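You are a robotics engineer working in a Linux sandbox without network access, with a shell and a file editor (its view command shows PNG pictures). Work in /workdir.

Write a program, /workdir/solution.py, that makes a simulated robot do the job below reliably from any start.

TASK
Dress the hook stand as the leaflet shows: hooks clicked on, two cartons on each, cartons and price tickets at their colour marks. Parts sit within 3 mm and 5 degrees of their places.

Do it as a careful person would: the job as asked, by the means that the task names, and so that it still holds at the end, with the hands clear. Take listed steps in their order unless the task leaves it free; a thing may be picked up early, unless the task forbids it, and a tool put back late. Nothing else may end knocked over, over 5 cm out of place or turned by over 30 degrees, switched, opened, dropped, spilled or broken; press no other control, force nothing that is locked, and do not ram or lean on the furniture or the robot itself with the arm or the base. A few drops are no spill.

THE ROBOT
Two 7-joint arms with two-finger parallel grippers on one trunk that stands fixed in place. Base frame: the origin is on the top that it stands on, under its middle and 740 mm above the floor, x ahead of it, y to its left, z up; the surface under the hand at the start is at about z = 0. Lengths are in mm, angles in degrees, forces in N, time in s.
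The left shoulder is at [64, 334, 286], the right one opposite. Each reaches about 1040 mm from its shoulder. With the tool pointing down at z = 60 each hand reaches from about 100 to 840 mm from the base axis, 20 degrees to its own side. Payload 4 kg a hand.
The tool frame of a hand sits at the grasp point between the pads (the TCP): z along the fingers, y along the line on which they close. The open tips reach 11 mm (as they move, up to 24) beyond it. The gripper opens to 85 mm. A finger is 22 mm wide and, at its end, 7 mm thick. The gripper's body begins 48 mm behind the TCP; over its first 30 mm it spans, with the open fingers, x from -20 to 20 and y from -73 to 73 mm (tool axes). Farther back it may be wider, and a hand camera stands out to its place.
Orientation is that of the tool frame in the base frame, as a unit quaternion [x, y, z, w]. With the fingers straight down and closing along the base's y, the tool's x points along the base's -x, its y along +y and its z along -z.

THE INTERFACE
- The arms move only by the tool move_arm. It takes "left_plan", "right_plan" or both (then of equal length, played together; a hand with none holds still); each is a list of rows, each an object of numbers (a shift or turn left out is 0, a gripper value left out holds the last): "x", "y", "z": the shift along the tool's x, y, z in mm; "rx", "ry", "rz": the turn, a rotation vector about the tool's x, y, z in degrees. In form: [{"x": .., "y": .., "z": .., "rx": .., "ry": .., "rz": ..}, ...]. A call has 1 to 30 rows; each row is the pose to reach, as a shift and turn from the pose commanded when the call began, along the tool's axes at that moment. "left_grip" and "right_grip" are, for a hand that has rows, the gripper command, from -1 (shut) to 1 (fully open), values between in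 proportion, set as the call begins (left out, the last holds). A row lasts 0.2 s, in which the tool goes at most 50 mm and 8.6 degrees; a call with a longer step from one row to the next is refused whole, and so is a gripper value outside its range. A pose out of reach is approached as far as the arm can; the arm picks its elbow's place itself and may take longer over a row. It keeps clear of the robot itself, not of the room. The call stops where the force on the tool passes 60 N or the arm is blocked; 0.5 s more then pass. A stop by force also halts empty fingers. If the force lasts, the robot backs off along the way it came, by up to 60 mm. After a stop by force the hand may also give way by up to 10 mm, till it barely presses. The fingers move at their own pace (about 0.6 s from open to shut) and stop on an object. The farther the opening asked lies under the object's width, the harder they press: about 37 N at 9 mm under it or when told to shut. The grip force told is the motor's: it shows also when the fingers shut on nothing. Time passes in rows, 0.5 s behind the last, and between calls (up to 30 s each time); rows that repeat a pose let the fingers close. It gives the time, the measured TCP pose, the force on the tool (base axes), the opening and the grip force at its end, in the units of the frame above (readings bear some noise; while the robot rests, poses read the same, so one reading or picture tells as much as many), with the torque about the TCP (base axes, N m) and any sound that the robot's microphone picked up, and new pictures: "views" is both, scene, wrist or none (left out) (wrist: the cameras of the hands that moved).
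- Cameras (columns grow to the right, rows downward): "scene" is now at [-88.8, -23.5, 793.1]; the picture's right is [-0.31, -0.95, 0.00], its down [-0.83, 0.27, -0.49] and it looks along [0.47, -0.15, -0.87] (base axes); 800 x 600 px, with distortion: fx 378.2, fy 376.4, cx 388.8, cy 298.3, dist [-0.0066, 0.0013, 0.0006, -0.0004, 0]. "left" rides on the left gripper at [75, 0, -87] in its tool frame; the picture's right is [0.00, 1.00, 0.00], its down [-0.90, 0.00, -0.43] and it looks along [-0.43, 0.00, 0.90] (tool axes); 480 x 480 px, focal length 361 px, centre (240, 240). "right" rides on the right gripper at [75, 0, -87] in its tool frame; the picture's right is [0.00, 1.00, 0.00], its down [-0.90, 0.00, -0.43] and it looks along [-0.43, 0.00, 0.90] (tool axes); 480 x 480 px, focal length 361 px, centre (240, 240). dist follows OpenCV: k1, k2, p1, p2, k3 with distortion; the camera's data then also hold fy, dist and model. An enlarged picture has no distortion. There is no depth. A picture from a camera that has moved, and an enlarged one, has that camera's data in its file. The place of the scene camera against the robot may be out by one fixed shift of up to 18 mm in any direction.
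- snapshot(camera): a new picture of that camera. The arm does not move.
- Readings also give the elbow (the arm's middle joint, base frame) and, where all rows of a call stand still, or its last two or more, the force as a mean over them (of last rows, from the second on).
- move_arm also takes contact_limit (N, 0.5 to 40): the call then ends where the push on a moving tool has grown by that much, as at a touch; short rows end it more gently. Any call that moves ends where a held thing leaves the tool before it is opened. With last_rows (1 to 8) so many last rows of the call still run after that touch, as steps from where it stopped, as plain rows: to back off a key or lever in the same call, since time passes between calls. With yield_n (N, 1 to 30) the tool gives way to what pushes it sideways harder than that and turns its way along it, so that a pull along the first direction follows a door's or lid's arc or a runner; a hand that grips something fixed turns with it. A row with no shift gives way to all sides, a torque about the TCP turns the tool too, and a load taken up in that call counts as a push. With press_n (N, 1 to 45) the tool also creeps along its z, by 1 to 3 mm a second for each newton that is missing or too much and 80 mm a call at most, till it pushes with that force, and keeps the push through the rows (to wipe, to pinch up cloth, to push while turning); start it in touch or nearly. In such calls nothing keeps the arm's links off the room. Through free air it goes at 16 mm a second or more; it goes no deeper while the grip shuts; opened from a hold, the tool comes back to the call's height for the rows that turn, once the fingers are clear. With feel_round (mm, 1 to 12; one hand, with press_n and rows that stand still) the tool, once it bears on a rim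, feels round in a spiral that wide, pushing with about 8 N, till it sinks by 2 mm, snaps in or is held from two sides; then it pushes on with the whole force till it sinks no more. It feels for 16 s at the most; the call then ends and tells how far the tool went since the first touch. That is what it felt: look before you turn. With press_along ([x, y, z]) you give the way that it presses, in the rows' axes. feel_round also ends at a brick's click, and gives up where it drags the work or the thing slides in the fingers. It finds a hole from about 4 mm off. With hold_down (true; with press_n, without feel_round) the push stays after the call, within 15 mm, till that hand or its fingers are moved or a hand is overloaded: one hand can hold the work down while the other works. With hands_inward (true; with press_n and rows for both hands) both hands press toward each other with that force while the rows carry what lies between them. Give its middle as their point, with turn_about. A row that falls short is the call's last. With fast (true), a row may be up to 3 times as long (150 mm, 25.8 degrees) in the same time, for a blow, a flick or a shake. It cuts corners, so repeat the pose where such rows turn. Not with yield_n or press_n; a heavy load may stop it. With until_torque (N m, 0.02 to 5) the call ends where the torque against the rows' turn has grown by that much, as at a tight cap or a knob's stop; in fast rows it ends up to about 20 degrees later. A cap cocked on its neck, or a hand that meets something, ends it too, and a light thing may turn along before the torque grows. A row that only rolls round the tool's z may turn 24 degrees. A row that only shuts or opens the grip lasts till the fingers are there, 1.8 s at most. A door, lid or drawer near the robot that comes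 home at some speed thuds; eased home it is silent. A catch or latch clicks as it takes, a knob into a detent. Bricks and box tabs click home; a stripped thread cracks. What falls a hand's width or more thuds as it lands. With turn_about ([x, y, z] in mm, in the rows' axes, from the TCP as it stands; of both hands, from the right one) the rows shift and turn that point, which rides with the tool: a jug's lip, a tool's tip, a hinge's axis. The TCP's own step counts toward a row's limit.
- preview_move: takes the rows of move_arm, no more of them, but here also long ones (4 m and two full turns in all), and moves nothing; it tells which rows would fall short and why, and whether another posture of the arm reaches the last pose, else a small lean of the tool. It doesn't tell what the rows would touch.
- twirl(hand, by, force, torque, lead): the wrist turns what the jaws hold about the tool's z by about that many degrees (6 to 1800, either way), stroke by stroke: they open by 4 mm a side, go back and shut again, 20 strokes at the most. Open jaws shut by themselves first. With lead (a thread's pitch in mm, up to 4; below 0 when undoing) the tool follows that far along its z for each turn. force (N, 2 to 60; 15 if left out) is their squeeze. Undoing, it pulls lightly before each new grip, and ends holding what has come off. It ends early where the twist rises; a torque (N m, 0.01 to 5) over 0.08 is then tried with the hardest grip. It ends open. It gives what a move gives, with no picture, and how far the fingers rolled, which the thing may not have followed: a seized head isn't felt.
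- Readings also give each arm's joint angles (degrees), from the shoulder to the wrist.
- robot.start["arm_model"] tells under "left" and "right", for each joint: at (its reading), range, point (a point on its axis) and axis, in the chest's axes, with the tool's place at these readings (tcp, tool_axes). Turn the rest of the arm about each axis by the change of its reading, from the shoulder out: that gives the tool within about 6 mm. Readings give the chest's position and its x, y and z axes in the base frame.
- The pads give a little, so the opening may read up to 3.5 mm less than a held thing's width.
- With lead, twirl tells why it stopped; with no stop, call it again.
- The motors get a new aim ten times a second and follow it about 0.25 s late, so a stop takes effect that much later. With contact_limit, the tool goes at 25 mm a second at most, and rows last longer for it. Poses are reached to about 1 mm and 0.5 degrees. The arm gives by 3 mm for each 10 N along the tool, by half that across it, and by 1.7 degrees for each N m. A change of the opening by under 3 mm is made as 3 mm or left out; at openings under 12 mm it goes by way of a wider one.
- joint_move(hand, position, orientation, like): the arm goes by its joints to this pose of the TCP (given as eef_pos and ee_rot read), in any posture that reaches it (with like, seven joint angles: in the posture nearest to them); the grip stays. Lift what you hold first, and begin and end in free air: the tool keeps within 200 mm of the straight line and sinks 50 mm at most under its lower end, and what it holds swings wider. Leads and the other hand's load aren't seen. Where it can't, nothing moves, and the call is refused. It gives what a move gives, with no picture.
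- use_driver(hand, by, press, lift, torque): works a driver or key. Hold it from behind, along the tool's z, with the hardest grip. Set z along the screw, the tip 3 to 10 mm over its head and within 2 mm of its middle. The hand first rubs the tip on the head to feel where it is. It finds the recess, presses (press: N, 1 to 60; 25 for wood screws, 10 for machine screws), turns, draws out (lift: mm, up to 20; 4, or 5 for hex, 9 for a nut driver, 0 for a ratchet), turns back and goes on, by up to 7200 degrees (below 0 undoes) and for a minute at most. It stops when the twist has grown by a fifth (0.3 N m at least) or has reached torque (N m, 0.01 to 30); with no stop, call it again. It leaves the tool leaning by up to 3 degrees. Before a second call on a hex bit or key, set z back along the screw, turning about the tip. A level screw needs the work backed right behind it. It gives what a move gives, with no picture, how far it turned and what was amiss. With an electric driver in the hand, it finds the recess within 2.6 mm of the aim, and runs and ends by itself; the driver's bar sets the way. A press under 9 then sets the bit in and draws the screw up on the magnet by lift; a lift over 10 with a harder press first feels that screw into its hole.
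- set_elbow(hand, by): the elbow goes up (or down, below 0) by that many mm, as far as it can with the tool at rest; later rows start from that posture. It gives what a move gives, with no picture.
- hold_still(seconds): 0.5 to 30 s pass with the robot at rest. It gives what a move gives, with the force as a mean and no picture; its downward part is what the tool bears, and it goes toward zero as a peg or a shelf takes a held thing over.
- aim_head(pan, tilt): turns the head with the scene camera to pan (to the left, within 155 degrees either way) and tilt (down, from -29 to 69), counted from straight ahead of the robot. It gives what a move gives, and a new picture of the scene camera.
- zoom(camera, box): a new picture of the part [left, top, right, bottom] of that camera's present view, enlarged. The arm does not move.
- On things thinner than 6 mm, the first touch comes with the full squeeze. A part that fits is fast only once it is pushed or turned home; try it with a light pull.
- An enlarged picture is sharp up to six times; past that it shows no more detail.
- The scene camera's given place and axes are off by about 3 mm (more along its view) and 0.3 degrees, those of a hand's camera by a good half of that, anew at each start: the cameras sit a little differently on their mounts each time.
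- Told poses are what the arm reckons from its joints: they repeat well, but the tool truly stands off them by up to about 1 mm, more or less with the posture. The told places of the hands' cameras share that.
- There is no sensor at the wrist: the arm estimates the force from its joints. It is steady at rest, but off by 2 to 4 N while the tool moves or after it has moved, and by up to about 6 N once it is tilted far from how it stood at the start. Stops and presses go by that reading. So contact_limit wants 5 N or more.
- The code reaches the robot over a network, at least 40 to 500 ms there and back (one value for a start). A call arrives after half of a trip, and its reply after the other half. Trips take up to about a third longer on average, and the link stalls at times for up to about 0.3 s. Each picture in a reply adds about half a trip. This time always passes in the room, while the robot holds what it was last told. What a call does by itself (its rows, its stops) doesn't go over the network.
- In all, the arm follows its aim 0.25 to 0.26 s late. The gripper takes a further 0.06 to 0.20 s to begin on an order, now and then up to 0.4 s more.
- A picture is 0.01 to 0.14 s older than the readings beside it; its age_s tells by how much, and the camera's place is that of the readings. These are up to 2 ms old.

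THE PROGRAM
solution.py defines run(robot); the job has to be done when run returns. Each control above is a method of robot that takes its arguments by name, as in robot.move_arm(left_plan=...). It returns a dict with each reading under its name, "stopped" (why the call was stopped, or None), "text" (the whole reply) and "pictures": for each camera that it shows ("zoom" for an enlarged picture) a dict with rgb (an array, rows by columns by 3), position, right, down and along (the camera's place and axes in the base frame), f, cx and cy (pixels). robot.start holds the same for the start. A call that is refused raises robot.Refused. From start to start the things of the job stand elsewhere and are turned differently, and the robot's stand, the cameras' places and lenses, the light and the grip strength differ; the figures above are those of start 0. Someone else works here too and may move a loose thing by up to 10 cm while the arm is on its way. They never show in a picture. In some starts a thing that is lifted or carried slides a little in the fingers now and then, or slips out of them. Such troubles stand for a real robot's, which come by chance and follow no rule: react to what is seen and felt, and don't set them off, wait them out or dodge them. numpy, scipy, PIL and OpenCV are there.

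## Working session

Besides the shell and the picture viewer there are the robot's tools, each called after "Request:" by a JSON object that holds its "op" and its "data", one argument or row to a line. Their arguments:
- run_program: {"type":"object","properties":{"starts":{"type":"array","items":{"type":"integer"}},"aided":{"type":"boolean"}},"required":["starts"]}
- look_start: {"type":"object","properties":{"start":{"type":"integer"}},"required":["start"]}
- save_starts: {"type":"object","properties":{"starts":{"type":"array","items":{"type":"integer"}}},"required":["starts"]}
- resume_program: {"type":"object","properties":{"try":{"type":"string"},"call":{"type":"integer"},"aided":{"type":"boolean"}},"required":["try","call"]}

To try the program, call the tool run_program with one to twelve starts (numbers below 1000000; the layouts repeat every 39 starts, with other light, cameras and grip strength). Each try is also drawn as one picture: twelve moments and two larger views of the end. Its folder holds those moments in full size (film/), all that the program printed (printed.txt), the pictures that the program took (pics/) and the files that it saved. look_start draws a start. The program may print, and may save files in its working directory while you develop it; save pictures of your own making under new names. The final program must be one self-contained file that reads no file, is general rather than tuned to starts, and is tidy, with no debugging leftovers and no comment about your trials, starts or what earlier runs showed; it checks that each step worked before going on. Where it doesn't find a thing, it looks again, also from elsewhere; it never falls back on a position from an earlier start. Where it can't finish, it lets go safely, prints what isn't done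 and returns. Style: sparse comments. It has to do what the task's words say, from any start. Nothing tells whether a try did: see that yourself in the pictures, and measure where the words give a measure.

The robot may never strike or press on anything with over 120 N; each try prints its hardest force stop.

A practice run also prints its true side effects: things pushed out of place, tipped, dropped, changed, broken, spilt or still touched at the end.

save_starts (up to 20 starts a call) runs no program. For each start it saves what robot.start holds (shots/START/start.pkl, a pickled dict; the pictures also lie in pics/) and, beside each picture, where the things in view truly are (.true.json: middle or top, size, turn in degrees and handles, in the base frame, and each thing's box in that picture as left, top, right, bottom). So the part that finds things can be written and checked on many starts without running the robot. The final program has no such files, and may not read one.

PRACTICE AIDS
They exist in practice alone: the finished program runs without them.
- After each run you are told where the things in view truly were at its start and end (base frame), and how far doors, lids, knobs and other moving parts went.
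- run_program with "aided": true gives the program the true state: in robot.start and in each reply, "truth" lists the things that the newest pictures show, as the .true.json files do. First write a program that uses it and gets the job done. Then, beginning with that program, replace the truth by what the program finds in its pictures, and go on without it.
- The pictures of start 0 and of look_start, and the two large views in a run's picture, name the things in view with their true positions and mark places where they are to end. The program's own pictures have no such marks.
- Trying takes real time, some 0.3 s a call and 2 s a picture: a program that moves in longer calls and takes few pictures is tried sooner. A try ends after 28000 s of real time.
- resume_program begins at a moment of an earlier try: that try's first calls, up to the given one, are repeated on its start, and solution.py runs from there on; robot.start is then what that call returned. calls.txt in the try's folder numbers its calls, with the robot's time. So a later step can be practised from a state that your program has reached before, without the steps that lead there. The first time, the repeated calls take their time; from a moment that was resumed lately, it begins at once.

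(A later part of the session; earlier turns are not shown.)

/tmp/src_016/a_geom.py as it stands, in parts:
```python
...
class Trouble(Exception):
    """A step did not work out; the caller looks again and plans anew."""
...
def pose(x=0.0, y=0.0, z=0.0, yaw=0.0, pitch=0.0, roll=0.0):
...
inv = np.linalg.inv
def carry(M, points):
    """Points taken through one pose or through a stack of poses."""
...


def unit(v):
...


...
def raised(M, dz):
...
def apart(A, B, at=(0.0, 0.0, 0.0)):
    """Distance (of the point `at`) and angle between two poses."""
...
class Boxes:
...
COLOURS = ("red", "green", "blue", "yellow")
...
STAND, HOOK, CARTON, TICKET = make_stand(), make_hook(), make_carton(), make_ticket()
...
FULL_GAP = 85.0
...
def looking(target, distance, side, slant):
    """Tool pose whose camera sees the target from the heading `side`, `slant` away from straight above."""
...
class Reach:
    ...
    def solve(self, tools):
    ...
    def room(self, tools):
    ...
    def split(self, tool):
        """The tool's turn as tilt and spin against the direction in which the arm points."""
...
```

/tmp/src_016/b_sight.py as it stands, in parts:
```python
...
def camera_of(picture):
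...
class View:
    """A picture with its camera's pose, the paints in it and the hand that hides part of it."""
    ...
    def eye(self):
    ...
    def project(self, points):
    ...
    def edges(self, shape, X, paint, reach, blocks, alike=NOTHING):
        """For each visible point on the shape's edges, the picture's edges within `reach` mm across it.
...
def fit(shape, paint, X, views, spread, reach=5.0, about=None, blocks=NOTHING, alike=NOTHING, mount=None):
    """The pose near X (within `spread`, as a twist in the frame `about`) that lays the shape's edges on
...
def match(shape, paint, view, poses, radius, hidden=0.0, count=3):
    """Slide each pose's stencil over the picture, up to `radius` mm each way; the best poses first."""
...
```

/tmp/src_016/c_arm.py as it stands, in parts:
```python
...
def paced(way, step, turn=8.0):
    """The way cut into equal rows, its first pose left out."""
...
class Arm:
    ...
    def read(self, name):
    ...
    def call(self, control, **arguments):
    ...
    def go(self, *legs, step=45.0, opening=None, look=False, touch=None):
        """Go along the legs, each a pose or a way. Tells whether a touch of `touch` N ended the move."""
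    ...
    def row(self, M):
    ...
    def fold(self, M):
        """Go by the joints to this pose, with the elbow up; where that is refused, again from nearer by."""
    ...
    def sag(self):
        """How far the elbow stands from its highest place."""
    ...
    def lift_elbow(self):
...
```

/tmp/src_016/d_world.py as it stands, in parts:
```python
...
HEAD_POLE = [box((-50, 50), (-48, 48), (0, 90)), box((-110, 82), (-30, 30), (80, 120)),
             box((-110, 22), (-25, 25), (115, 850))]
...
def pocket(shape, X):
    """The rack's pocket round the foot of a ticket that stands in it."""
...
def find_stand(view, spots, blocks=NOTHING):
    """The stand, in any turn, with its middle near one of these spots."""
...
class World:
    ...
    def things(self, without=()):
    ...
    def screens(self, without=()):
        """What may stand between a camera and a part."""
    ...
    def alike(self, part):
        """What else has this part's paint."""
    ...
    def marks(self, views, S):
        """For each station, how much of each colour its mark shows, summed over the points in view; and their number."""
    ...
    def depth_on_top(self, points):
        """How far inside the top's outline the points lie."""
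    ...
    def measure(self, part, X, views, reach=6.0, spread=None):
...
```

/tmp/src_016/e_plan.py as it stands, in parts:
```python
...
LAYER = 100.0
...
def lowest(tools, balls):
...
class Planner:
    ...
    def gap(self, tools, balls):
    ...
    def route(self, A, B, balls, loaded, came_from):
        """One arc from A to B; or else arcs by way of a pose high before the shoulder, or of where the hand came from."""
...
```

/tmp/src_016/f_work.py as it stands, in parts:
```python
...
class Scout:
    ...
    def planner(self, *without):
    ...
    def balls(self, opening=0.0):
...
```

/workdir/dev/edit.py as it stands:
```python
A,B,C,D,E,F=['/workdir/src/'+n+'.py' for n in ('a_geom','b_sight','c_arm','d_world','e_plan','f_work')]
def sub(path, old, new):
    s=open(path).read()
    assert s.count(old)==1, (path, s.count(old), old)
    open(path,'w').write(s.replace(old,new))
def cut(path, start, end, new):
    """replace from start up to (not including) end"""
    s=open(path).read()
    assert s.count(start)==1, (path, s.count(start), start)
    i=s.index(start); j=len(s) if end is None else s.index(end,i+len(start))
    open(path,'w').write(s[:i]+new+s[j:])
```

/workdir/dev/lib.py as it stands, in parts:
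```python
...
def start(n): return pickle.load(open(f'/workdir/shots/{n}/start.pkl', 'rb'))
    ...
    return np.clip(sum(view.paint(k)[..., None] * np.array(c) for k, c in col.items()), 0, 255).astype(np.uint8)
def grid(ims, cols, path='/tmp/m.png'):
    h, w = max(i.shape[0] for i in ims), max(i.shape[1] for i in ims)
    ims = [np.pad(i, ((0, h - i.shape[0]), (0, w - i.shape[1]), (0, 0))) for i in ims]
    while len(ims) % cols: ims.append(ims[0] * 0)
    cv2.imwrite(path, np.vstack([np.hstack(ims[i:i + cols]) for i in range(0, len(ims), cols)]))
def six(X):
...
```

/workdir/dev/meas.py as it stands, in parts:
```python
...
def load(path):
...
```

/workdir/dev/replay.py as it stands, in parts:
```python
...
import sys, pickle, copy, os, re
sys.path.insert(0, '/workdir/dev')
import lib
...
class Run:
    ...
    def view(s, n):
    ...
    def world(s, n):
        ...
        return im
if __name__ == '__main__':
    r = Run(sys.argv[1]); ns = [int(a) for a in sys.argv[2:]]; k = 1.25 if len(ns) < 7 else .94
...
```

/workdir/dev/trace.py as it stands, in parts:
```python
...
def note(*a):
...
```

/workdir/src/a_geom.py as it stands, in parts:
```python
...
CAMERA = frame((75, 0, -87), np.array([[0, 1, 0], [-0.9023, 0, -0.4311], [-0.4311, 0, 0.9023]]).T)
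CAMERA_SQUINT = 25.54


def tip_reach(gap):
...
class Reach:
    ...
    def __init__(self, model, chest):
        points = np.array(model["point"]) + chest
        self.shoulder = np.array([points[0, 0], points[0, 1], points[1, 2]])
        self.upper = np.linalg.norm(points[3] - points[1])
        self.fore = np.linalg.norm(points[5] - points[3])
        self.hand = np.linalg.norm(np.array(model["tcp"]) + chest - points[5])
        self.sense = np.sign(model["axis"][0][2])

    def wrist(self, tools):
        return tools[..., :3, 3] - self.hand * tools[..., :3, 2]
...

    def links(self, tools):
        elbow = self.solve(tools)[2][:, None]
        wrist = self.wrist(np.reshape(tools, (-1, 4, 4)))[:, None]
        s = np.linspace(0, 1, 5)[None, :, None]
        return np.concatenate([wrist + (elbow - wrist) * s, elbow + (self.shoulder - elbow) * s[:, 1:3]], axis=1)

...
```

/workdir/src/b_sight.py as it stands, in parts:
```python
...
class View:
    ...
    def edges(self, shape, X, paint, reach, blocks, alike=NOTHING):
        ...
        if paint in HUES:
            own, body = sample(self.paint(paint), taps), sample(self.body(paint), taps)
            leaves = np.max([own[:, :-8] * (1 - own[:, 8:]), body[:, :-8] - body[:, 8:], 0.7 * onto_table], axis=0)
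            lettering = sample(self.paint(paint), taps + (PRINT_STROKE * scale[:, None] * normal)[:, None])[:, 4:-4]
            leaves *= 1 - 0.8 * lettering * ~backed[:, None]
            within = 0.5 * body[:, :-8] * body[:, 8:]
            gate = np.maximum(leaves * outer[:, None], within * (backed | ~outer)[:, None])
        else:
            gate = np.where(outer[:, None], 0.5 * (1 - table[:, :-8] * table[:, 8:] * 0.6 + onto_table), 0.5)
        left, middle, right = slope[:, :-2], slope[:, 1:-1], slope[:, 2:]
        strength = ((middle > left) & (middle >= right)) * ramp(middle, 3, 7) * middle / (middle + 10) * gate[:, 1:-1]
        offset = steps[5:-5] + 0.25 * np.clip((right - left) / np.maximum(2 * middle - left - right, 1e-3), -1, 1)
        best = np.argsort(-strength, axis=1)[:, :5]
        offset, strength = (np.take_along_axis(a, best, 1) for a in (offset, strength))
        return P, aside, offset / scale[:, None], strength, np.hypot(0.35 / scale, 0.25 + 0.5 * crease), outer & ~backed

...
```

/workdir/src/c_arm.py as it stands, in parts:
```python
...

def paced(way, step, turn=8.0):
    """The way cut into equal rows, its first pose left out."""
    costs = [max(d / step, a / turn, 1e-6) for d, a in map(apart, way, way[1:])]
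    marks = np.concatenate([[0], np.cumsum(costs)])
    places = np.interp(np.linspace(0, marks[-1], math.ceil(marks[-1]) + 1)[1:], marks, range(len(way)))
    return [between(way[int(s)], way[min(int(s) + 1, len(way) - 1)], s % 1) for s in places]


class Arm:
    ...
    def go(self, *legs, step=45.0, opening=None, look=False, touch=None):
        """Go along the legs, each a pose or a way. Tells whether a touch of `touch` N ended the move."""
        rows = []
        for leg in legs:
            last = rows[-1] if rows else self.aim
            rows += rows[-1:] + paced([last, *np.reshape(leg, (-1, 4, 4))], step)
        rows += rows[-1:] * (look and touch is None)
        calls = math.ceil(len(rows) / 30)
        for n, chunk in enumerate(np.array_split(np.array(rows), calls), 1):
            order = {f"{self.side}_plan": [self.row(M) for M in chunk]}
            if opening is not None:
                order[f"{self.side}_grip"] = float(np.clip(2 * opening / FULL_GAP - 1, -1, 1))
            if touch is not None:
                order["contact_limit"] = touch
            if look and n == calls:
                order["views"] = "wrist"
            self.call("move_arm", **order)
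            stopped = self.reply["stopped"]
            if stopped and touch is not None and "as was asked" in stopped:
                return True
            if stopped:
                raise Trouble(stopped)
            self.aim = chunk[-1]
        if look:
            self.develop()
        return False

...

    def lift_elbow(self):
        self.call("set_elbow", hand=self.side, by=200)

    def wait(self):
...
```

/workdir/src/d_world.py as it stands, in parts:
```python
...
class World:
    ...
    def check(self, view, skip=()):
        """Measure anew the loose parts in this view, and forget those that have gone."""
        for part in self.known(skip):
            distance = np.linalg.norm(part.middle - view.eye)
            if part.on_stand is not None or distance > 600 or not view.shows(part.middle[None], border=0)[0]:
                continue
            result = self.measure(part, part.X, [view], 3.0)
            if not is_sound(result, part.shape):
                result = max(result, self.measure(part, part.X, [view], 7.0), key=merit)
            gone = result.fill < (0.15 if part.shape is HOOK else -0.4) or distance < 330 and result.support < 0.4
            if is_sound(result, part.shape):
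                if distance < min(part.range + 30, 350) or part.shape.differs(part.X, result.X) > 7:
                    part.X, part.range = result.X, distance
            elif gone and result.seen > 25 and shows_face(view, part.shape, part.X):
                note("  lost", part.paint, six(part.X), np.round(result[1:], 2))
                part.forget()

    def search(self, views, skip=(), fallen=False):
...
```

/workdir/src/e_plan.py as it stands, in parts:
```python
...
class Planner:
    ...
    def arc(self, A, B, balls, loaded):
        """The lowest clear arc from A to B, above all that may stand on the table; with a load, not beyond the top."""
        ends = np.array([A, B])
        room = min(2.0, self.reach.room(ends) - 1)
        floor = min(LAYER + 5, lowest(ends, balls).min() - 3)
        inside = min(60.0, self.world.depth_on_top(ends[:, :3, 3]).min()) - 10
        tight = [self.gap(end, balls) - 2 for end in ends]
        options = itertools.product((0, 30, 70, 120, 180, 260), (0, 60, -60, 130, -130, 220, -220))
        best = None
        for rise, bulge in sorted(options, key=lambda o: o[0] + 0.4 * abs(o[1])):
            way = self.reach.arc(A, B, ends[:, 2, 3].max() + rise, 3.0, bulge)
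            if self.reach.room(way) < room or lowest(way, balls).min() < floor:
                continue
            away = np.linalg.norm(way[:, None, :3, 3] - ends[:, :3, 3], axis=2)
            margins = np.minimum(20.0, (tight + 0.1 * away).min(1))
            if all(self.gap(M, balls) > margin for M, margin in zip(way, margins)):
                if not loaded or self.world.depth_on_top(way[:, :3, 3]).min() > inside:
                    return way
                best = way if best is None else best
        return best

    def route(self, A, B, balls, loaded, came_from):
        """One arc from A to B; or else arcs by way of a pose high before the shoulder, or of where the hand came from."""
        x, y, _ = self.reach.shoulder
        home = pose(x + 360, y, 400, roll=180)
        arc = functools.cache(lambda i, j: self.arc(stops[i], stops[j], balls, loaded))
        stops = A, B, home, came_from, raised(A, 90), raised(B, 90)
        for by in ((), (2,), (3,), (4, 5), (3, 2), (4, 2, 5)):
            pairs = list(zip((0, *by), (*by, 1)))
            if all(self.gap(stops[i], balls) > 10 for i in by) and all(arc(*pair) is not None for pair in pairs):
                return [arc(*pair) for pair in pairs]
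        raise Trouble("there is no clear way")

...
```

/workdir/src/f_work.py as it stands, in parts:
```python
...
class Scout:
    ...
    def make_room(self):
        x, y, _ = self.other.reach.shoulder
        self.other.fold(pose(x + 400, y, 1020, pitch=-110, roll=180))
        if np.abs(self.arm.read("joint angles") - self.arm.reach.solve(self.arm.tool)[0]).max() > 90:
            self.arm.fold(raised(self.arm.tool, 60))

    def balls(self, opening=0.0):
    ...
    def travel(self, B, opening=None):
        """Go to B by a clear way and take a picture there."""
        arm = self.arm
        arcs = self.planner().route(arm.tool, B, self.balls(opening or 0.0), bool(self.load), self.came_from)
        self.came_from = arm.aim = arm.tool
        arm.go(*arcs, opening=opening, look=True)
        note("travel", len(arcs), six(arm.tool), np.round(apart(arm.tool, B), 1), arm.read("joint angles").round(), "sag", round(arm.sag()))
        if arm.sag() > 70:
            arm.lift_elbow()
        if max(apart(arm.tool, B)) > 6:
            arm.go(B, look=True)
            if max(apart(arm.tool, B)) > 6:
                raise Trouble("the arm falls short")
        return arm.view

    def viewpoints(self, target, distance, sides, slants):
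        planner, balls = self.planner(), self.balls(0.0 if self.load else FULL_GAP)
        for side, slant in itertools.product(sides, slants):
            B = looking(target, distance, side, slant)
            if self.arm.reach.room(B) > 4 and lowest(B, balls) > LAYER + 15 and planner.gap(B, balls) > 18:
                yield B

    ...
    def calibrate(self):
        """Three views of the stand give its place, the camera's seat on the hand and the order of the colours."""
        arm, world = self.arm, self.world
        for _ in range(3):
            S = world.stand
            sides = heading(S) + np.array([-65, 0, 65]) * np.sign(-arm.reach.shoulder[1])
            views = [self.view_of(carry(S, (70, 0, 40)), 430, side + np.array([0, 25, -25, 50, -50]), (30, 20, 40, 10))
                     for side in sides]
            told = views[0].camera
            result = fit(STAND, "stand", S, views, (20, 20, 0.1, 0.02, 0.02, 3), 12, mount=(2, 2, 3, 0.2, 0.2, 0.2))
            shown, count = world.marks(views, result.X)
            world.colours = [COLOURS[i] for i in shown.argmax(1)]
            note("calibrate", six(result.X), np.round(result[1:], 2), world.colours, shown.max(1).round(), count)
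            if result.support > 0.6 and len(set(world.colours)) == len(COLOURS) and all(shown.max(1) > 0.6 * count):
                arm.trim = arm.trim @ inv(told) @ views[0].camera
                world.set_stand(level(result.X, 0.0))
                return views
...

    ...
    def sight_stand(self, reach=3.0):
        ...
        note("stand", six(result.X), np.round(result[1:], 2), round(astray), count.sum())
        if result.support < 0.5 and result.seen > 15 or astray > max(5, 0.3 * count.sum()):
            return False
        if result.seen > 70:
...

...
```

View /workdir/runs/016_start8/film.png

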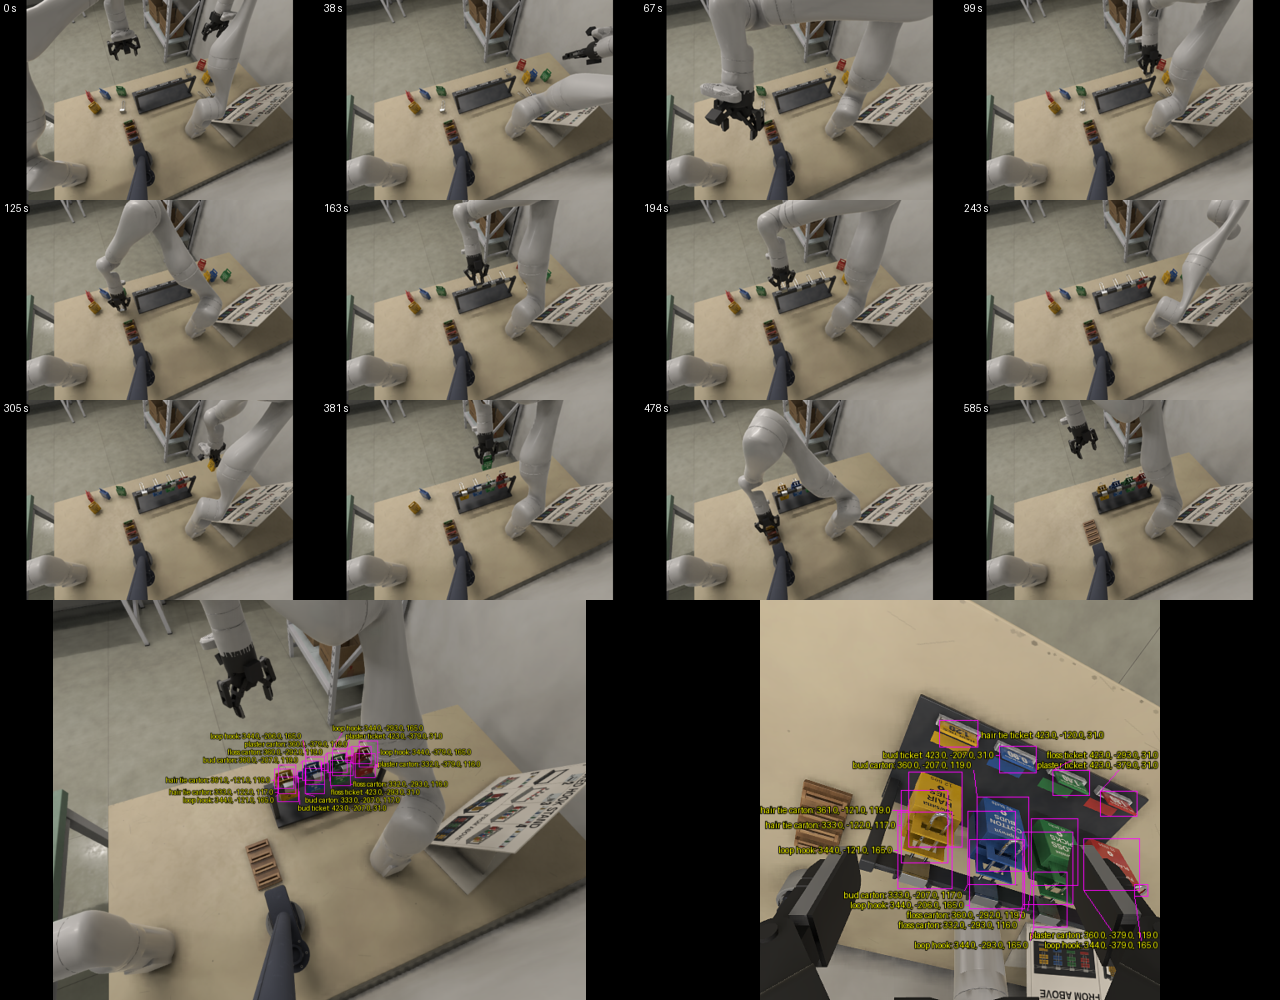

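```bash
cd /workdir && python3 - <<'E'
import sys; sys.path.insert(0,'dev')
from edit import *
sub(B, """            gate = np.where(outer[:, None], 0.5 * (1 - table[:, :-8] * table[:, 8:] * 0.6 + onto_table), 0.5)
""", """            gate = np.where(outer[:, None], 0.5 * (1 - table[:, :-8] * table[:, 8:] * 0.6 + onto_table), 0.5)
            outer |= paint == "stand"
""")
E
cat > /tmp/a1.py <<'E'
import sys,re; sys.path.insert(0,'/workdir/dev')
from replay import *
rng=np.random.default_rng(0)
rows=[]
for run in ['015_start0','015_start1','016_start2','016_start4','016_start5','016_start7','016_start8']:
    r=Run(run)
    ns=sorted({int(m.group(1)) for l in open(f'/workdir/runs/{run}/trace.txt') if (m:=re.match(r'\[\s*(\d+).*\] stand ',l))})
    off=sum(1 for n,a,x in r.log if 'refused' in x)
    for n in ns[::2]:
        n+=off
        if n not in r.snap: continue
        v,W=r.view(n),r.world(n)
        blocks=Boxes(W.things()+HEAD_POLE)
        out=[]
        for k in range(3):
            d=pose() if k==0 else pose(*(unit(rng.normal(size=2))*rng.uniform(12,100)),0,rng.uniform(-5,5))
            res=fit(STAND,'stand',W.stand@d,[v],(3,3,.7,.15,.15,.75),3,blocks=blocks)
            shown,count=W.marks([v],res.X)
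            astray=sum(row.sum()-row[COLOURS.index(c)] for row,c in zip(shown,W.colours))
            own=sum(row[COLOURS.index(c)] for row,c in zip(shown,W.colours))
            rows.append((k>0,res.support,res.seen,astray,own,count.sum(),res.fill,v.eye[2]))
            if k==0 and res.support<.5: print(run,n,np.round(rows[-1],2))
R=np.array(rows); np.save('/tmp/a1.npy',R)
for k in (0,1):
    m=R[:,0]==k; print(k,m.sum(),np.percentile(R[m,1],[0,1,5,25,50,75,95,99,100]).round(2),np.percentile(R[m,2],[0,5,50,100]))
E
python3 /tmp/a1.py 2>&1 | tail -60
```

```text
0 233 [0.77 0.78 0.82 0.87 0.92 0.95 0.98 0.99 0.99] [ 70.  101.2 345.  900. ]
1 466 [0.   0.02 0.06 0.15 0.24 0.33 0.53 0.65 0.79] [   0.    105.25  328.5  1046.  ]
```

```bash
cd /workdir && cat > /tmp/a2.py <<'E'
import sys,re; sys.path.insert(0,'/workdir/dev')
from lib import *
S=json.load(open('/workdir/dev/stands.json'))
for n in range(26):
    p=start(n)['pictures']['scene']; v=View(p,camera_of(p))
    r=find_stand(v,itertools.product(range(160, 520, 110), range(-440, 441, 110)))
    print(n,six(r.X)[:4],S[str(n)],np.round(r[1:],2))
E
python3 /tmp/a2.py; grep -h calibrate runs/016*/trace.txt
```

```text
0 [261.9, -300.9, -1.3, 0.1] [255, -300] [   0.76 1203.      0.92]
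1 [262.2, -309.4, -3.3, -0.2] [255, -300] [   0.72 1196.      0.91]
2 [215.9, -250.5, 2.7, 0.1] [205, -250] [   0.82 1222.      0.95]
3 [291.4, -308.6, -1.1, -0.1] [305, -300] [   0.87 1155.      0.97]
4 [159.5, -256.7, 5.7, -0.1] [155, -250] [   0.72 1312.      0.96]
5 [260.6, -295.7, 2.1, 0.2] [255, -300] [   0.8  1159.      0.93]
6 [311.2, -239.0, 1.4, -0.3] [305, -250] [   0.77 1128.      0.95]
7 [317.5, -249.8, 2.7, -0.3] [305, -250] [   0.72 1119.      0.95]
8 [307.8, -241.7, 0.1, -0.1] [305, -250] [   0.8  1085.      0.95]
9 [298.1, -264.4, 5.2, -0.2] [305, -250] [   0.79 1156.      0.94]
10 [151.0, -309.3, 5.3, 0.0] [155, -300] [   0.72 1313.      0.93]
11 [195.0, -195.9, 2.2, 0.1] [205, -200] [   0.82 1232.      0.9 ]
12 [159.5, -301.6, -1.6, 0.3] [155, -300] [   0.68 1313.      0.93]
13 [311.1, -254.4, 1.6, 0.2] [305, -250] [   0.8  1184.      0.93]
14 [301.4, -256.1, 7.5, 0.0] [305, -250] [   0.84 1154.      0.88]
15 [211.9, -244.0, 0.1, -0.1] [205, -250] [   0.79 1180.      0.96]
16 [218.3, -196.6, -5.8, 0.1] [205, -200] [   0.77 1162.      0.9 ]
17 [249.4, -242.8, 6.2, 0.1] [255, -250] [   0.78 1147.      0.93]
18 [292.3, -208.6, 5.7, 0.3] [305, -200] [   0.82 1088.      0.95]
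19 [155.2, 209.3, 3.4, 0.0] [155, 200] [   0.86 1232.      0.91]
20 [208.0, -311.3, 1.9, -0.0] [205, -300] [   0.8  1231.      0.83]
21 [192.6, -253.8, 3.6, 0.0] [205, -250] [   0.75 1298.      0.92]
22 [308.4, -263.7, 3.1, 0.0] [305, -250] [   0.77 1153.      0.93]
23 [295.2, -245.5, 3.3, 0.4] [305, -250] [   0.86 1112.      0.97]
24 [312.4, -259.5, 2.5, 0.5] [305, -250] [   0.84 1126.      0.95]
25 [299.5, -240.0, 4.6, 0.0] [305, -250] [   0.82 1088.      0.96]
[  4   22.3] calibrate [204.3, -250.6, 0.0, -0.0, 0.0, 0.0] [   0.96 1258.      0.96] ['red', 'green', 'blue', 'yellow'] [42. 42. 42. 42.] [42. 42. 42. 42.]
[  5   22.1] calibrate [154.9, -249.4, 0.0, 0.1, 0.0, 0.0] [   0.93 1267.      0.96] ['red', 'green', 'blue', 'yellow'] [42. 42. 42. 42.] [42. 42. 42. 42.]
[  4   21.5] calibrate [255.8, -301.7, -0.0, -0.1, -0.0, -0.0] [   0.96 1260.      0.97] ['red', 'green', 'blue', 'yellow'] [42. 42. 42. 42.] [42. 42. 42. 42.]
[  4   20.6] calibrate [305.7, -251.1, 0.0, 0.1, 0.0, -0.0] [   0.95 1281.      0.98] ['red', 'green', 'blue', 'yellow'] [42. 42. 42. 42.] [42. 42. 42. 42.]
[  4   21.7] calibrate [305.4, -251.5, -0.0, -0.1, -0.0, -0.0] [   0.95 1262.      0.98] ['red', 'green', 'blue', 'yellow'] [42. 42. 42. 42.] [42. 42. 42. 42.]
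[  4   21.3] calibrate [306.0, -250.9, 0.0, 0.2, 0.0, 0.0] [   0.96 1269.      0.97] ['red', 'green', 'blue', 'yellow'] [42. 42. 42. 42.] [42. 42. 42. 42.]
```

```bash
cd /workdir && python3 - <<'E'
import sys; sys.path.insert(0,'dev')
from edit import *
sub(F,"if result.support < 0.5 and result.seen > 15 or astray","if result.support < 0.64 and result.seen > 30 or astray")
sub(F,"if result.support > 0.6 and len(set","if result.support > 0.75 and len(set")
sub(F,"""np.round(result[1:], 2))
        if result.support > 0.5:
            self.world.set_stand""","""np.round(result[1:], 2))
        if result.support > 0.6:
            self.world.set_stand""")
E
head -80 runs/016_start6/trace.txt | cut -c1-190
```

```text
[  2   15.3] travel 1 [437.2, -359.9, 331.9, -65.3, 4.4, 179.9] [0.7 0. ] [ -0.  11.   9.  90.  -5.  82. -55.] sag 5
[  3   18.0] travel 1 [514.2, -240.4, 331.4, -0.1, 4.4, 179.8] [0.8 0.3] [  8.  24.  -5.  71.   1.  89. -12.] sag 15
[  4   20.6] travel 1 [439.2, -119.4, 332.0, 64.6, 4.3, 179.9] [1.3 0.2] [ 17.  21. -21.  77.  10.  87.  27.] sag 43
[  4   20.6] calibrate [305.7, -251.1, 0.0, 0.1, 0.0, -0.0] [   0.95 1281.      0.98] ['red', 'green', 'blue', 'yellow'] [42. 42. 42. 42.] [42. 42. 42. 42.]
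[  4   20.6]   found 372 green [392.4, 22.6, -0.8, -168.1, -0.1, 0.1] [  0.99 195.     0.98]
[  4   20.6]   found 284 metal [276.4, -500.2, -0.4, 1.2, 5.0, 0.1] [  0.74 290.     0.61]
[  4   20.6]   found 284 metal [448.2, -7.8, -0.4, 0.3, 4.8, -0.4] [  0.85 285.     0.7 ]
[  5   30.1] travel 1 [254.0, -586.3, 408.0, -136.2, -15.5, 179.7] [1.5 0.3] [-20.   1.  19.  89.  15.  92. -97.] sag 4
[  5   30.1]   found 372 green [337.5, -720.6, -0.2, 15.4, 0.1, 0.0] [ 0.96 76.    1.  ]
[  5   30.1]   found 372 yellow [284.9, -568.4, -0.0, -2.3, 0.4, -0.2] [ 0.99 91.    0.97]
[  5   30.1]   found 284 metal [169.1, -575.0, 0.5, -32.4, 4.9, 0.1] [  1.   148.     0.82]
[  5   30.1]   found 284 metal [417.4, -508.9, 1.1, -10.1, 5.1, 0.1] [  0.83 212.     0.69]
[  5   30.1] hunt [ 280. -560.   20.] 7
[  7   40.2] travel 1 [140.5, 52.6, 407.2, 119.2, -15.4, -180.0] [1.7 0.1] [ 48.   4. -23.  87. -10.  80.  50.] sag 14
[  7   40.2]   found 372 blue [401.4, 104.6, -0.4, 20.1, -0.6, -0.1] [  0.95 104.     0.86]
[  7   40.2] hunt [160.  20.  20.] 8
[  8   45.1] travel 1 [343.6, 202.6, 397.6, 10.3, -35.6, -179.9] [0.8 0. ] [ 77.  28.  -2.  63.  35.  76. -73.] sag 9
[  8   45.1]   found 372 red [412.2, 238.7, 0.0, 21.3, 0.2, 0.2] [ 0.96 74.    1.  ]
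[  8   45.1]   found 176 green [210.7, -1.7, 7.3, 9.4, 0.5, 0.4] [ 0.93 88.    0.84]
[  8   45.1]   found 372 yellow [502.8, 156.1, -0.4, 122.4, 0.7, -0.0] [ 0.93 72.    0.84]
[  8   45.1] hunt [440. 220.  20.] 11
[ 10   53.6] travel 1 [-72.6, -282.2, 340.7, -120.3, -15.8, -180.0] [1.2 0.2] [103. -23. -13. 119. -18.  93. 126.] sag 63
[ 10   53.6]   found 176 red [139.6, -13.9, 8.0, 9.7, -0.1, -0.0] [ 0.65 65.    0.9 ]
[ 10   53.6]   found 176 blue [104.1, -20.0, 7.5, 9.3, -0.0, 0.1] [ 0.92 63.    0.7 ]
[ 10   53.6] hunt [ -60. -260.   20.] 13
[ 12   64.0]   ! stopped in row 17 (right hand): the arm was blocked (upper arm on something outside); the commanded pose is now the measured one []
[ 13   66.5] travel 1 [130.5, -864.7, 408.6, -40.4, -15.7, -179.9] [1.7 0.2] [ 54. -38. 101.  62.  33.  91.  21.] sag 159
[ 14   68.8]   found 372 blue [446.8, -820.4, -0.2, 101.9, 0.6, 0.1] [  0.99 127.     0.92]
[ 14   68.8] hunt [ 100. -840.   20.] 14
[ 15   73.5] travel 1 [478.1, -866.6, 338.9, -95.3, -15.5, 179.7] [1.4 0.3] [122. -52. 139.  28.  46.  97. -54.] sag 48
[ 15   73.5]   found 372 red [449.6, -651.4, -0.8, 161.7, -0.2, 0.1] [  0.95 174.     1.  ]
[ 15   73.5] hunt [ 480. -840.   20.] 15
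[ 15   73.5] ===== hook at the red mark
[ 15   73.5] take metal [417.4, -508.9, 1.1, -10.1, 5.1, 0.1] worth 24.0 lean [0.0, 20.0, 180.0] 52 2 None
[ 16   77.8] travel 1 [430.4, -511.7, 137.1, -10.4, 25.1, 179.9] [1.6 0.3] [127. -54. 124.  84.  38.  90. -19.] sag 173
[ 17   79.9]   part [417.5, -509.0, 1.0, -10.5, 5.0, -0.2] [  0.8  104.     0.74] 0.6
[ 19   86.3]   gap 29.9 38.4 [0.7 0.2]
[ 21   89.0]   load False [-0.6, 0.6, -0.4, -0.3, -0.3, -0.2] [  0.99 126.     0.8 ] 1
[ 22   91.2] travel 1 [312.9, -381.4, 242.6, 0.3, 20.4, -179.6] [2.1 0.2] [134. -16. 137. 109.  12.  80.  -2.] sag 56
[ 22   91.2]   load False [0.1, -0.0, 0.1, -0.1, -0.1, -0.1] [  0.99 136.     0.75] 1
[ 22   91.2] stand [305.4, -250.6, -0.2, 0.1, 0.0, -0.0] [  0.92 186.     0.95] 0 0.0
[ 23   92.3]   load False [-0.0, -0.0, 0.0, -0.0, 0.1, -0.0] [  0.98 136.     0.78] 1
[ 23   92.3] stand [305.4, -250.6, -0.4, 0.1, -0.0, -0.0] [  0.91 187.     0.96] 0 0.0
[ 23   92.3]   line up [1.1, 0.2, 0.0, 0.3, -0.3, -0.1] 1.3
[ 27   97.5] stand [305.4, -250.7, -0.5, 0.1, -0.0, -0.0] [  0.9  165.     0.96] 0 0.0
[ 27   97.5]   examine hook at the red mark [0.2, 0.4, 1.4, 0.0, -0.1, 0.2] [  0.97 116.     0.84] 1
[ 28  100.1]   ! stopped in row 3 (right hand): the force on the tool changed by as much as was asked; the commanded pose now lies on the row's line, as far along as t ['heard: snap']
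[ 28  100.1]   press [-0.2, -0.6, -0.1, 0.1, 0.2, -0.3] [ 0.4 -0.1  0.2] heard: snap
[ 30  102.5] ===== hook at the green mark
[ 30  102.5] take metal [169.1, -575.0, 0.5, -32.4, 4.9, 0.1] worth 24.0 lean [0.0, 20.0, 180.0] 52 2 None
[ 31  105.1] travel 1 [178.4, -581.9, 138.0, -32.8, 24.9, 180.0] [0.9 0.4] [100. -30. 150. 114.  24.  67.   3.] sag 73
[ 32  106.4]   part [169.0, -574.9, 0.7, -32.2, 4.8, 0.0] [  0.77 104.     0.7 ] 0.6
[ 34  113.0]   gap 29.9 38.2 [0.6 0.3]
[ 36  115.8]   load False [-0.2, 0.3, -0.7, -0.4, -0.2, -0.0] [  0.99 134.     0.81] 1
[ 37  118.5] travel 1 [314.1, -294.5, 243.3, 0.3, 20.0, 180.0] [0.7 0.2] [135. -21. 118. 110.  12.  80. -23.] sag 102
[ 38  120.8]   load False [-0.0, -0.1, 0.1, 0.0, -0.0, -0.1] [  0.98 133.     0.84] 1
[ 38  120.8] stand [305.4, -251.4, -0.5, 0.1, -0.0, -0.0] [  0.95 198.     1.  ] 0 0.0
[ 39  121.9]   load False [-0.0, -0.0, -0.0, -0.0, 0.2, -0.0] [  0.99 134.     0.81] 1
[ 39  121.9] stand [305.4, -251.3, -0.4, 0.1, -0.0, -0.0] [  0.96 192.     1.  ] 0 0.0
[ 39  121.9]   line up [-0.3, -1.1, -0.2, -0.2, 0.0, -0.2] 1.5
[ 43  127.6] stand [305.5, -250.9, -0.3, 0.1, -0.0, -0.0] [  0.93 166.     1.  ] 0 0.0
[ 43  127.6]   examine hook at the green mark [-0.0, 0.6, 0.9, 0.5, -0.1, -0.1] [  0.99 120.     0.87] 1
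[ 44  130.2]   ! stopped in row 3 (right hand): the force on the tool changed by as much as was asked; the commanded pose now lies on the row's line, as far along as t ['heard: snap']
[ 44  130.2]   press [0.3, -0.9, -0.5, -0.1, 0.2, -0.1] [ 0.1  0.3 -0.6] heard: snap
[ 46  132.5] ===== hook at the blue mark
[ 46  132.5] take metal [448.2, -7.8, -0.4, 0.3, 4.8, -0.4] worth 24.0 lean [0.0, 20.0, 180.0] 52 2 None
[ 47  135.5] travel 1 [430.7, -67.3, 252.2, 2.1, 23.8, -179.8] [132.5   2.1] [175. -63.  91.  69.  42. 108. -69.] sag 241
[ 49  137.4] TROUBLE the arm falls short
[ 50  139.1] ===== hook at the yellow mark
[ 50  139.1] take metal [448.2, -7.8, -0.4, 0.3, 4.8, -0.4] worth 24.0 lean [0.0, 20.0, 180.0] 52 2 None
[ 51  140.2] travel 1 [434.3, -65.8, 248.8, 1.8, 23.6, -179.3] [128.1   2.1] [175. -61.  95.  69.  40. 106. -67.] sag 231
[ 53  141.9] TROUBLE the arm falls short
[ 54  143.6] ===== hook at the blue mark
[ 54  143.6] take metal [448.2, -7.8, -0.4, 0.3, 4.8, -0.4] worth 24.0 lean [0.0, 20.0, 180.0] 52 2 None
[ 55  144.6] travel 1 [437.0, -63.9, 245.4, 1.3, 23.5, -179.3] [123.8   1.8] [175. -62.  95.  68.  40. 105. -67.] sag 230
[ 57  146.4] TROUBLE the arm falls short
[ 58  148.1] ===== hook at the yellow mark
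[ 58  148.1] take metal [448.2, -7.8, -0.4, 0.3, 4.8, -0.4] worth 24.0 lean [0.0, 20.0, 180.0] 52 2 None
[ 59  149.1] travel 1 [440.8, -61.4, 240.8, 0.8, 23.6, -179.3] [118.    1.7] [176. -63.  94.  68.  41. 106. -68.] sag 232
[ 61  150.9] TROUBLE the arm falls short
```

```bash
cd /workdir && python3 - <<'E'
import sys; sys.path.insert(0,'dev')
from lib import *
ims=[]
for n in range(0,26):
    p=start(n)['pictures']['scene']; im=p['rgb'][:,:,::-1][60:560,100:800].copy()
    im=cv2.resize(im,None,fx=.55,fy=.55,interpolation=cv2.INTER_AREA); cv2.putText(im,str(n),(5,20),0,.7,(255,255,255),2); ims.append(im)
grid(ims[:15],4,'/tmp/m.png'); grid(ims[15:],4,'/tmp/m2.png')
E
```

```text
(no output)
```

```bash
cd /workdir && python3 - <<'E'
import sys; sys.path.insert(0,'dev')
from edit import *
sub(A,'''    def links(self, tools):''','''    def lean(self, tools):
        """The upper arm's least angle from upright. Far below zero, the arm tends to wind up as it swings."""
        return float(self.solve(tools)[0][:, 1].min())

    def links(self, tools):''')
sub(C,'''def paced(way, step, turn=8.0):
    """The way cut into equal rows, its first pose left out."""
    costs = [max(d / step, a / turn, 1e-6) for d, a in map(apart, way, way[1:])]
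''','''def paced(way, step, reach, turn=8.0):
    """The way cut into equal rows, its first pose left out."""
    swings = np.abs(np.diff(np.unwrap(reach.solve(np.array(way))[0][:, 0], period=360)))
    costs = [max(d / step, a / turn, s / turn, 1e-6) for (d, a), s in zip(map(apart, way, way[1:]), swings)]
''')
sub(C,"paced([last, *np.reshape(leg, (-1, 4, 4))], step)","paced([last, *np.reshape(leg, (-1, 4, 4))], step, self.reach)")
sub(C,'''    def lift_elbow(self):
        self.call("set_elbow", hand=self.side, by=200)
''','''    def is_wound_up(self):
        return np.abs(self.read("joint angles") - self.reach.solve(self.tool)[0]).max() > 90

    def straighten(self):
        """Back to the posture for which moves are planned."""
        if self.sag() > 70:
            self.call("set_elbow", hand=self.side, by=200)
        if self.is_wound_up():
            self.go(raised(self.tool, max(10.0, HIGH - self.tool[2, 3])))
            self.fold(self.reach.home)
''')
sub(A,'''        self.sense = np.sign(model["axis"][0][2])
''','''        self.sense = np.sign(model["axis"][0][2])
        self.home = pose(self.shoulder[0] + 360, self.shoulder[1], HIGH, roll=180)
''')
sub(A,'''CAMERA_SQUINT = 25.54
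''','''CAMERA_SQUINT = 25.54
HIGH = 420.0
''')
sub(E,'''        x, y, _ = self.reach.shoulder
        home = pose(x + 360, y, 400, roll=180)
''','')
sub(E,"stops = A, B, home, came_from","stops = A, B, self.reach.home, came_from")
sub(E,'''        """The lowest clear arc from A to B, above all that may stand on the table; with a load, not beyond the top."""''',
'''        """The lowest clear arc from A to B, above all that may stand on the table;
        if that can be, not close round the shoulder, and with a load not beyond the top."""''')
sub(E,'''        tight = [self.gap''','''        lean = min(-6.0, self.reach.lean(ends) - 4)
        tight = [self.gap''')
sub(E,'''                if not loaded or self.world.depth_on_top(way[:, :3, 3]).min() > inside:
''','''                if self.reach.lean(way) > lean and (not loaded or self.world.depth_on_top(way[:, :3, 3]).min() > inside):
''')
sub(F,'''        if np.abs(self.arm.read("joint angles") - self.arm.reach.solve(self.arm.tool)[0]).max() > 90:
            self.arm.fold(raised(self.arm.tool, 60))
''','')
sub(F,'''        arm = self.arm
        arcs = self.planner().route(arm.tool, B, self.balls(opening or 0.0), bool(self.load), self.came_from)
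        self.came_from = arm.aim = arm.tool
        arm.go(*arcs, opening=opening, look=True)
        note("travel", len(arcs), six(arm.tool), np.round(apart(arm.tool, B), 1), arm.read("joint angles").round(), "sag", round(arm.sag()))
        if arm.sag() > 70:
            arm.lift_elbow()
        if max(apart(arm.tool, B)) > 6:
            arm.go(B, look=True)
            if max(apart(arm.tool, B)) > 6:
                raise Trouble("the arm falls short")
        return arm.view
''','''        arm = self.arm
        for _ in range(3):
            arm.straighten()
            arcs = self.planner().route(arm.tool, B, self.balls(opening or 0.0), bool(self.load), self.came_from)
            self.came_from = arm.aim = arm.tool
            arm.go(*arcs, opening=opening, look=True)
            note("travel", len(arcs), six(arm.tool), np.round(apart(arm.tool, B), 1), arm.read("joint angles").round(), "sag", round(arm.sag()))
            if max(apart(arm.tool, B)) < 6 and not arm.is_wound_up():
                if arm.sag() > 70:
                    arm.straighten()
                return arm.view
        raise Trouble("the arm falls short")
''')
sub(F,'''        planner, balls = self.planner(), self.balls(0.0 if self.load else FULL_GAP)
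        for side, slant in itertools.product(sides, slants):
            B = looking(target, distance, side, slant)
            if self.arm.reach.room(B) > 4 and lowest(B, balls) > LAYER + 15 and planner.gap(B, balls) > 18:
''','''        planner, reach, balls = self.planner(), self.arm.reach, self.balls(0.0 if self.load else FULL_GAP)
        for side, slant in itertools.product(sides, slants):
            B = looking(target, distance, side, slant)
            if reach.room(B) > 4 and reach.lean(B) > -14 and lowest(B, balls) > LAYER + 15 and planner.gap(B, balls) > 18:
''')
E
grep -h travel runs/015*/trace.txt runs/016*/trace.txt | python3 -c "
import sys,re
import numpy as np
R=[]
for l in sys.stdin:
    m=re.findall(r'\[([^\[\]]*)\]',l); j=[float(x) for x in m[-1].split()]; R.append(j+[float(l.split('sag')[1])])
R=np.array(R); print(np.percentile(R,[0,1,5,50,95,99,100],axis=0).round())
"; for r in 015_start0 015_start3 016_start4 016_start5 016_start7; do head -4 runs/$r/trace.txt | cut -c1-150; done
```

```text
[[-116.  -65.  -92.   28.  -65.   33. -157.    1.]
 [ -92.  -63.  -58.   33.  -44.   42. -134.    1.]
 [ -65.  -23.  -39.   53.  -29.   48.  -74.    3.]
 [  11.   22.    1.   96.   -2.   81.   -4.   29.]
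 [  68.   50.   51.  125.   39.  106.   96.  145.]
 [ 175.   57.  101.  133.   46.  109.  121.  232.]
 [ 176.   62.  150.  135.   56.  112.  138.  265.]]
[  2   17.3] travel 1 [388.3, -421.5, 331.3, -64.7, 4.7, 179.9] [0.3 0.2] [-26.   7.  -9.  94.  -2.  82. -47.] sag 13
[  3   19.9] travel 1 [465.2, -301.2, 331.8, -0.1, 4.3, 179.9] [0.7 0.3] [-15.  19. -26.  82.   7.  86. -12.] sag 48
[  4   22.6] travel 1 [387.4, -179.9, 331.2, 65.5, 4.6, -179.9] [0.8 0.3] [ -7.  14. -44.  90.  12.  84.  28.] sag 62
[  4   22.6] calibrate [255.0, -301.6, 0.0, 0.0, -0.0, -0.0] [   0.94 1401.      0.97] ['red', 'green', 'blue', 'yellow'] [42. 42. 42. 42.] [42. 42. 4
[  2   16.5] travel 1 [417.6, -429.9, 331.4, -65.3, 4.5, 179.7] [0.2 0.3] [  0.  11.  23.  90.  -7.  83. -42.] sag 21
[  3   19.1] travel 1 [494.6, -307.8, 332.1, 0.1, 4.3, -180.0] [1.3 0.2] [ 8. 20.  8. 77. -3. 87.  0.] sag 7
[  4   21.8] travel 1 [417.7, -187.7, 332.2, 65.1, 4.5, 179.9] [0.8 0.2] [17. 13. -9. 87.  5. 83. 39.] sag 17
[  4   21.8] calibrate [304.4, -299.0, 0.0, 0.1, 0.0, -0.0] [   0.95 1422.      0.97] ['red', 'green', 'blue', 'yellow'] [42. 42. 42. 42.] [42. 42. 42
[  0    0.0] REFUSED joint_move it found no way there; nothing moved
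[  3   16.6] travel 1 [285.1, -377.7, 331.4, -65.2, 4.5, 179.8] [0.6 0.1] [-24.  -8.  -6. 110.  -4.  82. -46.] sag 3
[  4   19.3] travel 1 [362.6, -256.8, 331.4, 0.0, 4.2, -179.9] [0.6 0.2] [ -6.   4. -20.  98.   0.  82. -14.] sag 15
[  5   22.1] travel 1 [286.8, -136.4, 331.8, 64.7, 4.5, 179.9] [0.8 0.1] [  9.   3. -35.  99.   4.  82.  20.] sag 16
[  2   15.0] travel 1 [387.1, -416.2, 331.2, -64.9, 4.4, 179.6] [0.5 0.3] [ -3.   6.  17.  96.  -5.  82. -44.] sag 6
[  3   18.3] travel 1 [462.9, -295.2, 332.2, 0.5, 4.2, 179.9] [1.3 0.3] [ 6. 16.  2. 83. -1. 85. -3.] sag 2
[  4   21.5] travel 1 [386.8, -174.2, 332.6, 65.2, 4.1, 180.0] [1.2 0.3] [ 16.  10. -14.  91.   5.  83.  35.] sag 20
[  4   21.5] calibrate [255.8, -301.7, -0.0, -0.1, -0.0, -0.0] [   0.96 1260.      0.97] ['red', 'green', 'blue', 'yellow'] [42. 42. 42. 42.] [42. 42.
[  2   16.5] travel 1 [443.2, -371.5, 331.9, -65.4, 4.4, 179.9] [0.4 0. ] [ -8.  12.   2.  88.  -4.  82. -55.] sag 4
[  3   19.1] travel 1 [520.9, -251.4, 331.5, -0.2, 4.4, -179.7] [0.4 0.3] [  2.  26. -12.  70.   4.  90. -13.] sag 30
[  4   21.7] travel 1 [444.5, -130.2, 331.0, 64.6, 4.6, 179.8] [0.8 0.2] [ 10.  23. -30.  77.  13.  87.  25.] sag 59
[  4   21.7] calibrate [305.4, -251.5, -0.0, -0.1, -0.0, -0.0] [   0.95 1262.      0.98] ['red', 'green', 'blue', 'yellow'] [42. 42. 42. 42.] [42. 42.
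```

```bash
cd /workdir && cat > /tmp/d1.py <<'E'
import sys,re; sys.path.insert(0,'/workdir/dev')
from replay import *
ims=[]
def crop(v,W,p,X,k=4,h=55):
    blocks=Boxes(W.screens([p])+pocket(p.shape,X))
    e=v.edges(p.shape,X,p.paint,3,blocks,W.alike(p))
    c=v.project(carry(X,p.shape.middle))[0]; 
    M=np.float32([[k,0,-k*(c[0]-.5-h)],[0,k,-k*(c[1]-.5-h)]])
    im=cv2.warpAffine(np.uint8(v.rgb[:,:,::-1]),M,(2*h*k,2*h*k),flags=cv2.INTER_CUBIC)
    raw=im.copy()
    if e is not None:
        P,aside,off,st,noise,outer=e
        met=((st>.2)&(np.abs(off)<.4+2*noise[:,None])).any(1)
        for q,o,m in zip((v.project(P)[0]-c+h)*k,outer,met):
            cv2.circle(im,(int(q[0]),int(q[1])),2,((0,255,0) if m else (255,0,255)) if o else (200,200,200),-1)
    return raw[::-1,::-1].copy(),im[::-1,::-1].copy()
if __name__=='__main__':
  for a in sys.argv[1:]:
    run,n,col=a.split(':'); r=Run(run); n=int(n); v,W=r.view(n),r.world(n-1)
    p=[p for p in W.parts if p.shape is TICKET and p.paint==col][0]
    res=W.measure(p,p.X,[v],3.0); print(a,six(p.X),six(res.X),np.round(res[1:],2),six(inv(res.X)@v.camera)[:3])
    ims+=crop(v,W,p,res.X,3,70)
  grid(ims,4)
E
grep -B3 -A1 "  part " runs/01[56]*/trace.txt | grep -A3 "take \(red\|green\|blue\|yellow\) \[[^]]*, [678]\.[0-9], " | grep "  part " | cut -c1-150; python3 /tmp/d1.py 016_start7:184:red 016_start5:243:yellow
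```

```text
runs/015_start0/trace.txt:[182  453.3]   part [164.8, -25.8, 7.2, 158.9, -0.3, 0.2] [ 0.98 52.    0.64] 1.6
runs/015_start0/trace.txt:[192  478.7]   part [232.5, -52.2, 6.6, 158.6, -0.2, 0.2] [ 0.89 54.    0.42] 1.2
runs/015_start0/trace.txt:[202  503.4]   part [130.8, -12.2, 6.2, 158.6, -0.2, -0.1] [ 0.98 53.    0.8 ] 1.1
runs/015_start0/trace.txt:[214  527.9]   part [198.3, -38.3, 9.0, 158.0, -0.2, -0.5] [ 0.8 54.   1. ] 0.3
runs/015_start1/trace.txt:[158  420.1]   part [155.7, -8.8, 6.8, 156.9, 0.1, -0.2] [ 1.  52.   0.7] 3.0
runs/015_start1/trace.txt:[169  449.6]   part [222.8, -37.1, 6.6, 157.2, -0.0, -0.3] [ 0.94 53.    0.53] 1.2
runs/015_start1/trace.txt:[179  477.9]   part [121.7, 5.6, 6.6, 156.8, -0.1, -0.2] [ 1.   54.    0.79] 0.9
runs/015_start1/trace.txt:[189  503.1]   part [188.7, -22.6, 7.2, -23.4, 0.4, 0.3] [ 0.91 54.    0.98] 0.9
runs/015_start5/trace.txt:[194  542.4]   part [103.7, -151.2, 7.2, 19.8, 0.1, -0.1] [ 0.96 54.    0.65] 1.3
runs/015_start5/trace.txt:[204  572.2]   part [171.1, -124.2, 8.4, 19.8, -0.1, -0.4] [ 0.88 58.    1.  ] 4.0
runs/015_start5/trace.txt:[227  628.7]   part [70.1, -163.5, 6.7, 19.7, 0.3, 0.2] [ 1.   54.    0.81] 0.8
runs/015_start5/trace.txt:[237  657.4]   part [125.8, -106.8, 7.2, 23.1, -0.1, 0.1] [ 0.29 48.    0.05] 34.5
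runs/015_start5/trace.txt:[257  741.9]   part [126.2, -105.5, 8.1, 21.2, 0.2, 0.0] [ 0.27 48.    0.04] 36.2
runs/016_start5/trace.txt:[165  500.1]   part [259.3, 59.6, 8.8, 31.7, -0.1, -0.0] [0. 0. 0.] 0.0
runs/016_start5/trace.txt:[195  588.8]   part [103.6, -150.9, 7.0, 20.1, -0.2, -0.1] [ 1.   58.    0.68] 1.3
runs/016_start5/trace.txt:[207  621.2]   part [171.8, -126.0, 8.0, 19.0, -0.3, 0.7] [ 0.89 56.    0.68] 2.0
runs/016_start5/trace.txt:[232  693.3]   part [71.2, -162.4, 6.6, 19.9, 0.1, 0.1] [ 1.  56.   0.8] 2.7
runs/016_start5/trace.txt:[243  724.8]   part [134.7, -134.2, 6.9, 22.8, 0.2, 0.1] [ 0.33 61.    0.91] 5.5
runs/016_start5/trace.txt:[247  738.0]   part [139.8, -137.9, 8.8, -160.2, -11.0, -0.7] [0. 0. 0.] 0.0
runs/016_start5/trace.txt:[251  751.8]   part [133.8, -146.2, 1.6, 20.4, 15.0, -3.5] [ 0.69 88.    1.  ] 11.9
runs/016_start7/trace.txt:[184  417.8]   part [126.9, -3.4, 8.2, 38.8, 0.0, 0.2] [ 0.76 58.    0.57] 2.4
runs/016_start7/trace.txt:[240  503.9]   part [186.0, 37.5, 7.2, 34.9, 0.0, -0.1] [ 1.   58.    0.74] 1.6
runs/016_start7/trace.txt:[252  531.0]   part [97.0, -24.7, 6.5, 34.0, 0.2, -0.1] [ 1.   56.    0.83] 1.4
runs/016_start7/trace.txt:[275  575.6]   part [156.7, 17.1, 6.9, 34.9, 0.1, -0.3] [ 0.83 58.    1.  ] 0.4
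runs/016_start8/trace.txt:[169  471.5]   part [159.9, 14.1, 8.7, 1.6, 0.4, 0.2] [ 0.97 58.    0.68] 1.1
runs/016_start8/trace.txt:[180  499.4]   part [233.0, 16.5, 6.8, 2.0, -0.2, 0.1] [ 1.   56.    0.76] 1.2
runs/016_start8/trace.txt:[190  524.9]   part [124.7, 13.4, 7.0, 1.8, 0.4, 0.4] [ 1.   58.    0.81] 0.7
runs/016_start8/trace.txt:[202  552.9]   part [196.7, 15.4, 7.3, 1.8, 0.0, 0.3] [ 0.9  58.    0.98] 0.5
016_start7:184:red [128.3, -3.7, 7.8, 36.2, 0.2, -0.2] [126.9, -3.5, 8.1, 38.9, 0.1, 0.0] [ 0.76 58.    0.57] [116.7, -7.1, 163.0]
016_start5:243:yellow [137.2, -138.6, 6.9, 20.1, 0.2, 0.1] [134.7, -134.2, 6.9, 22.8, 0.2, 0.1] [ 0.33 61.    0.91] [-87.1, 105.5, 316.7]
```

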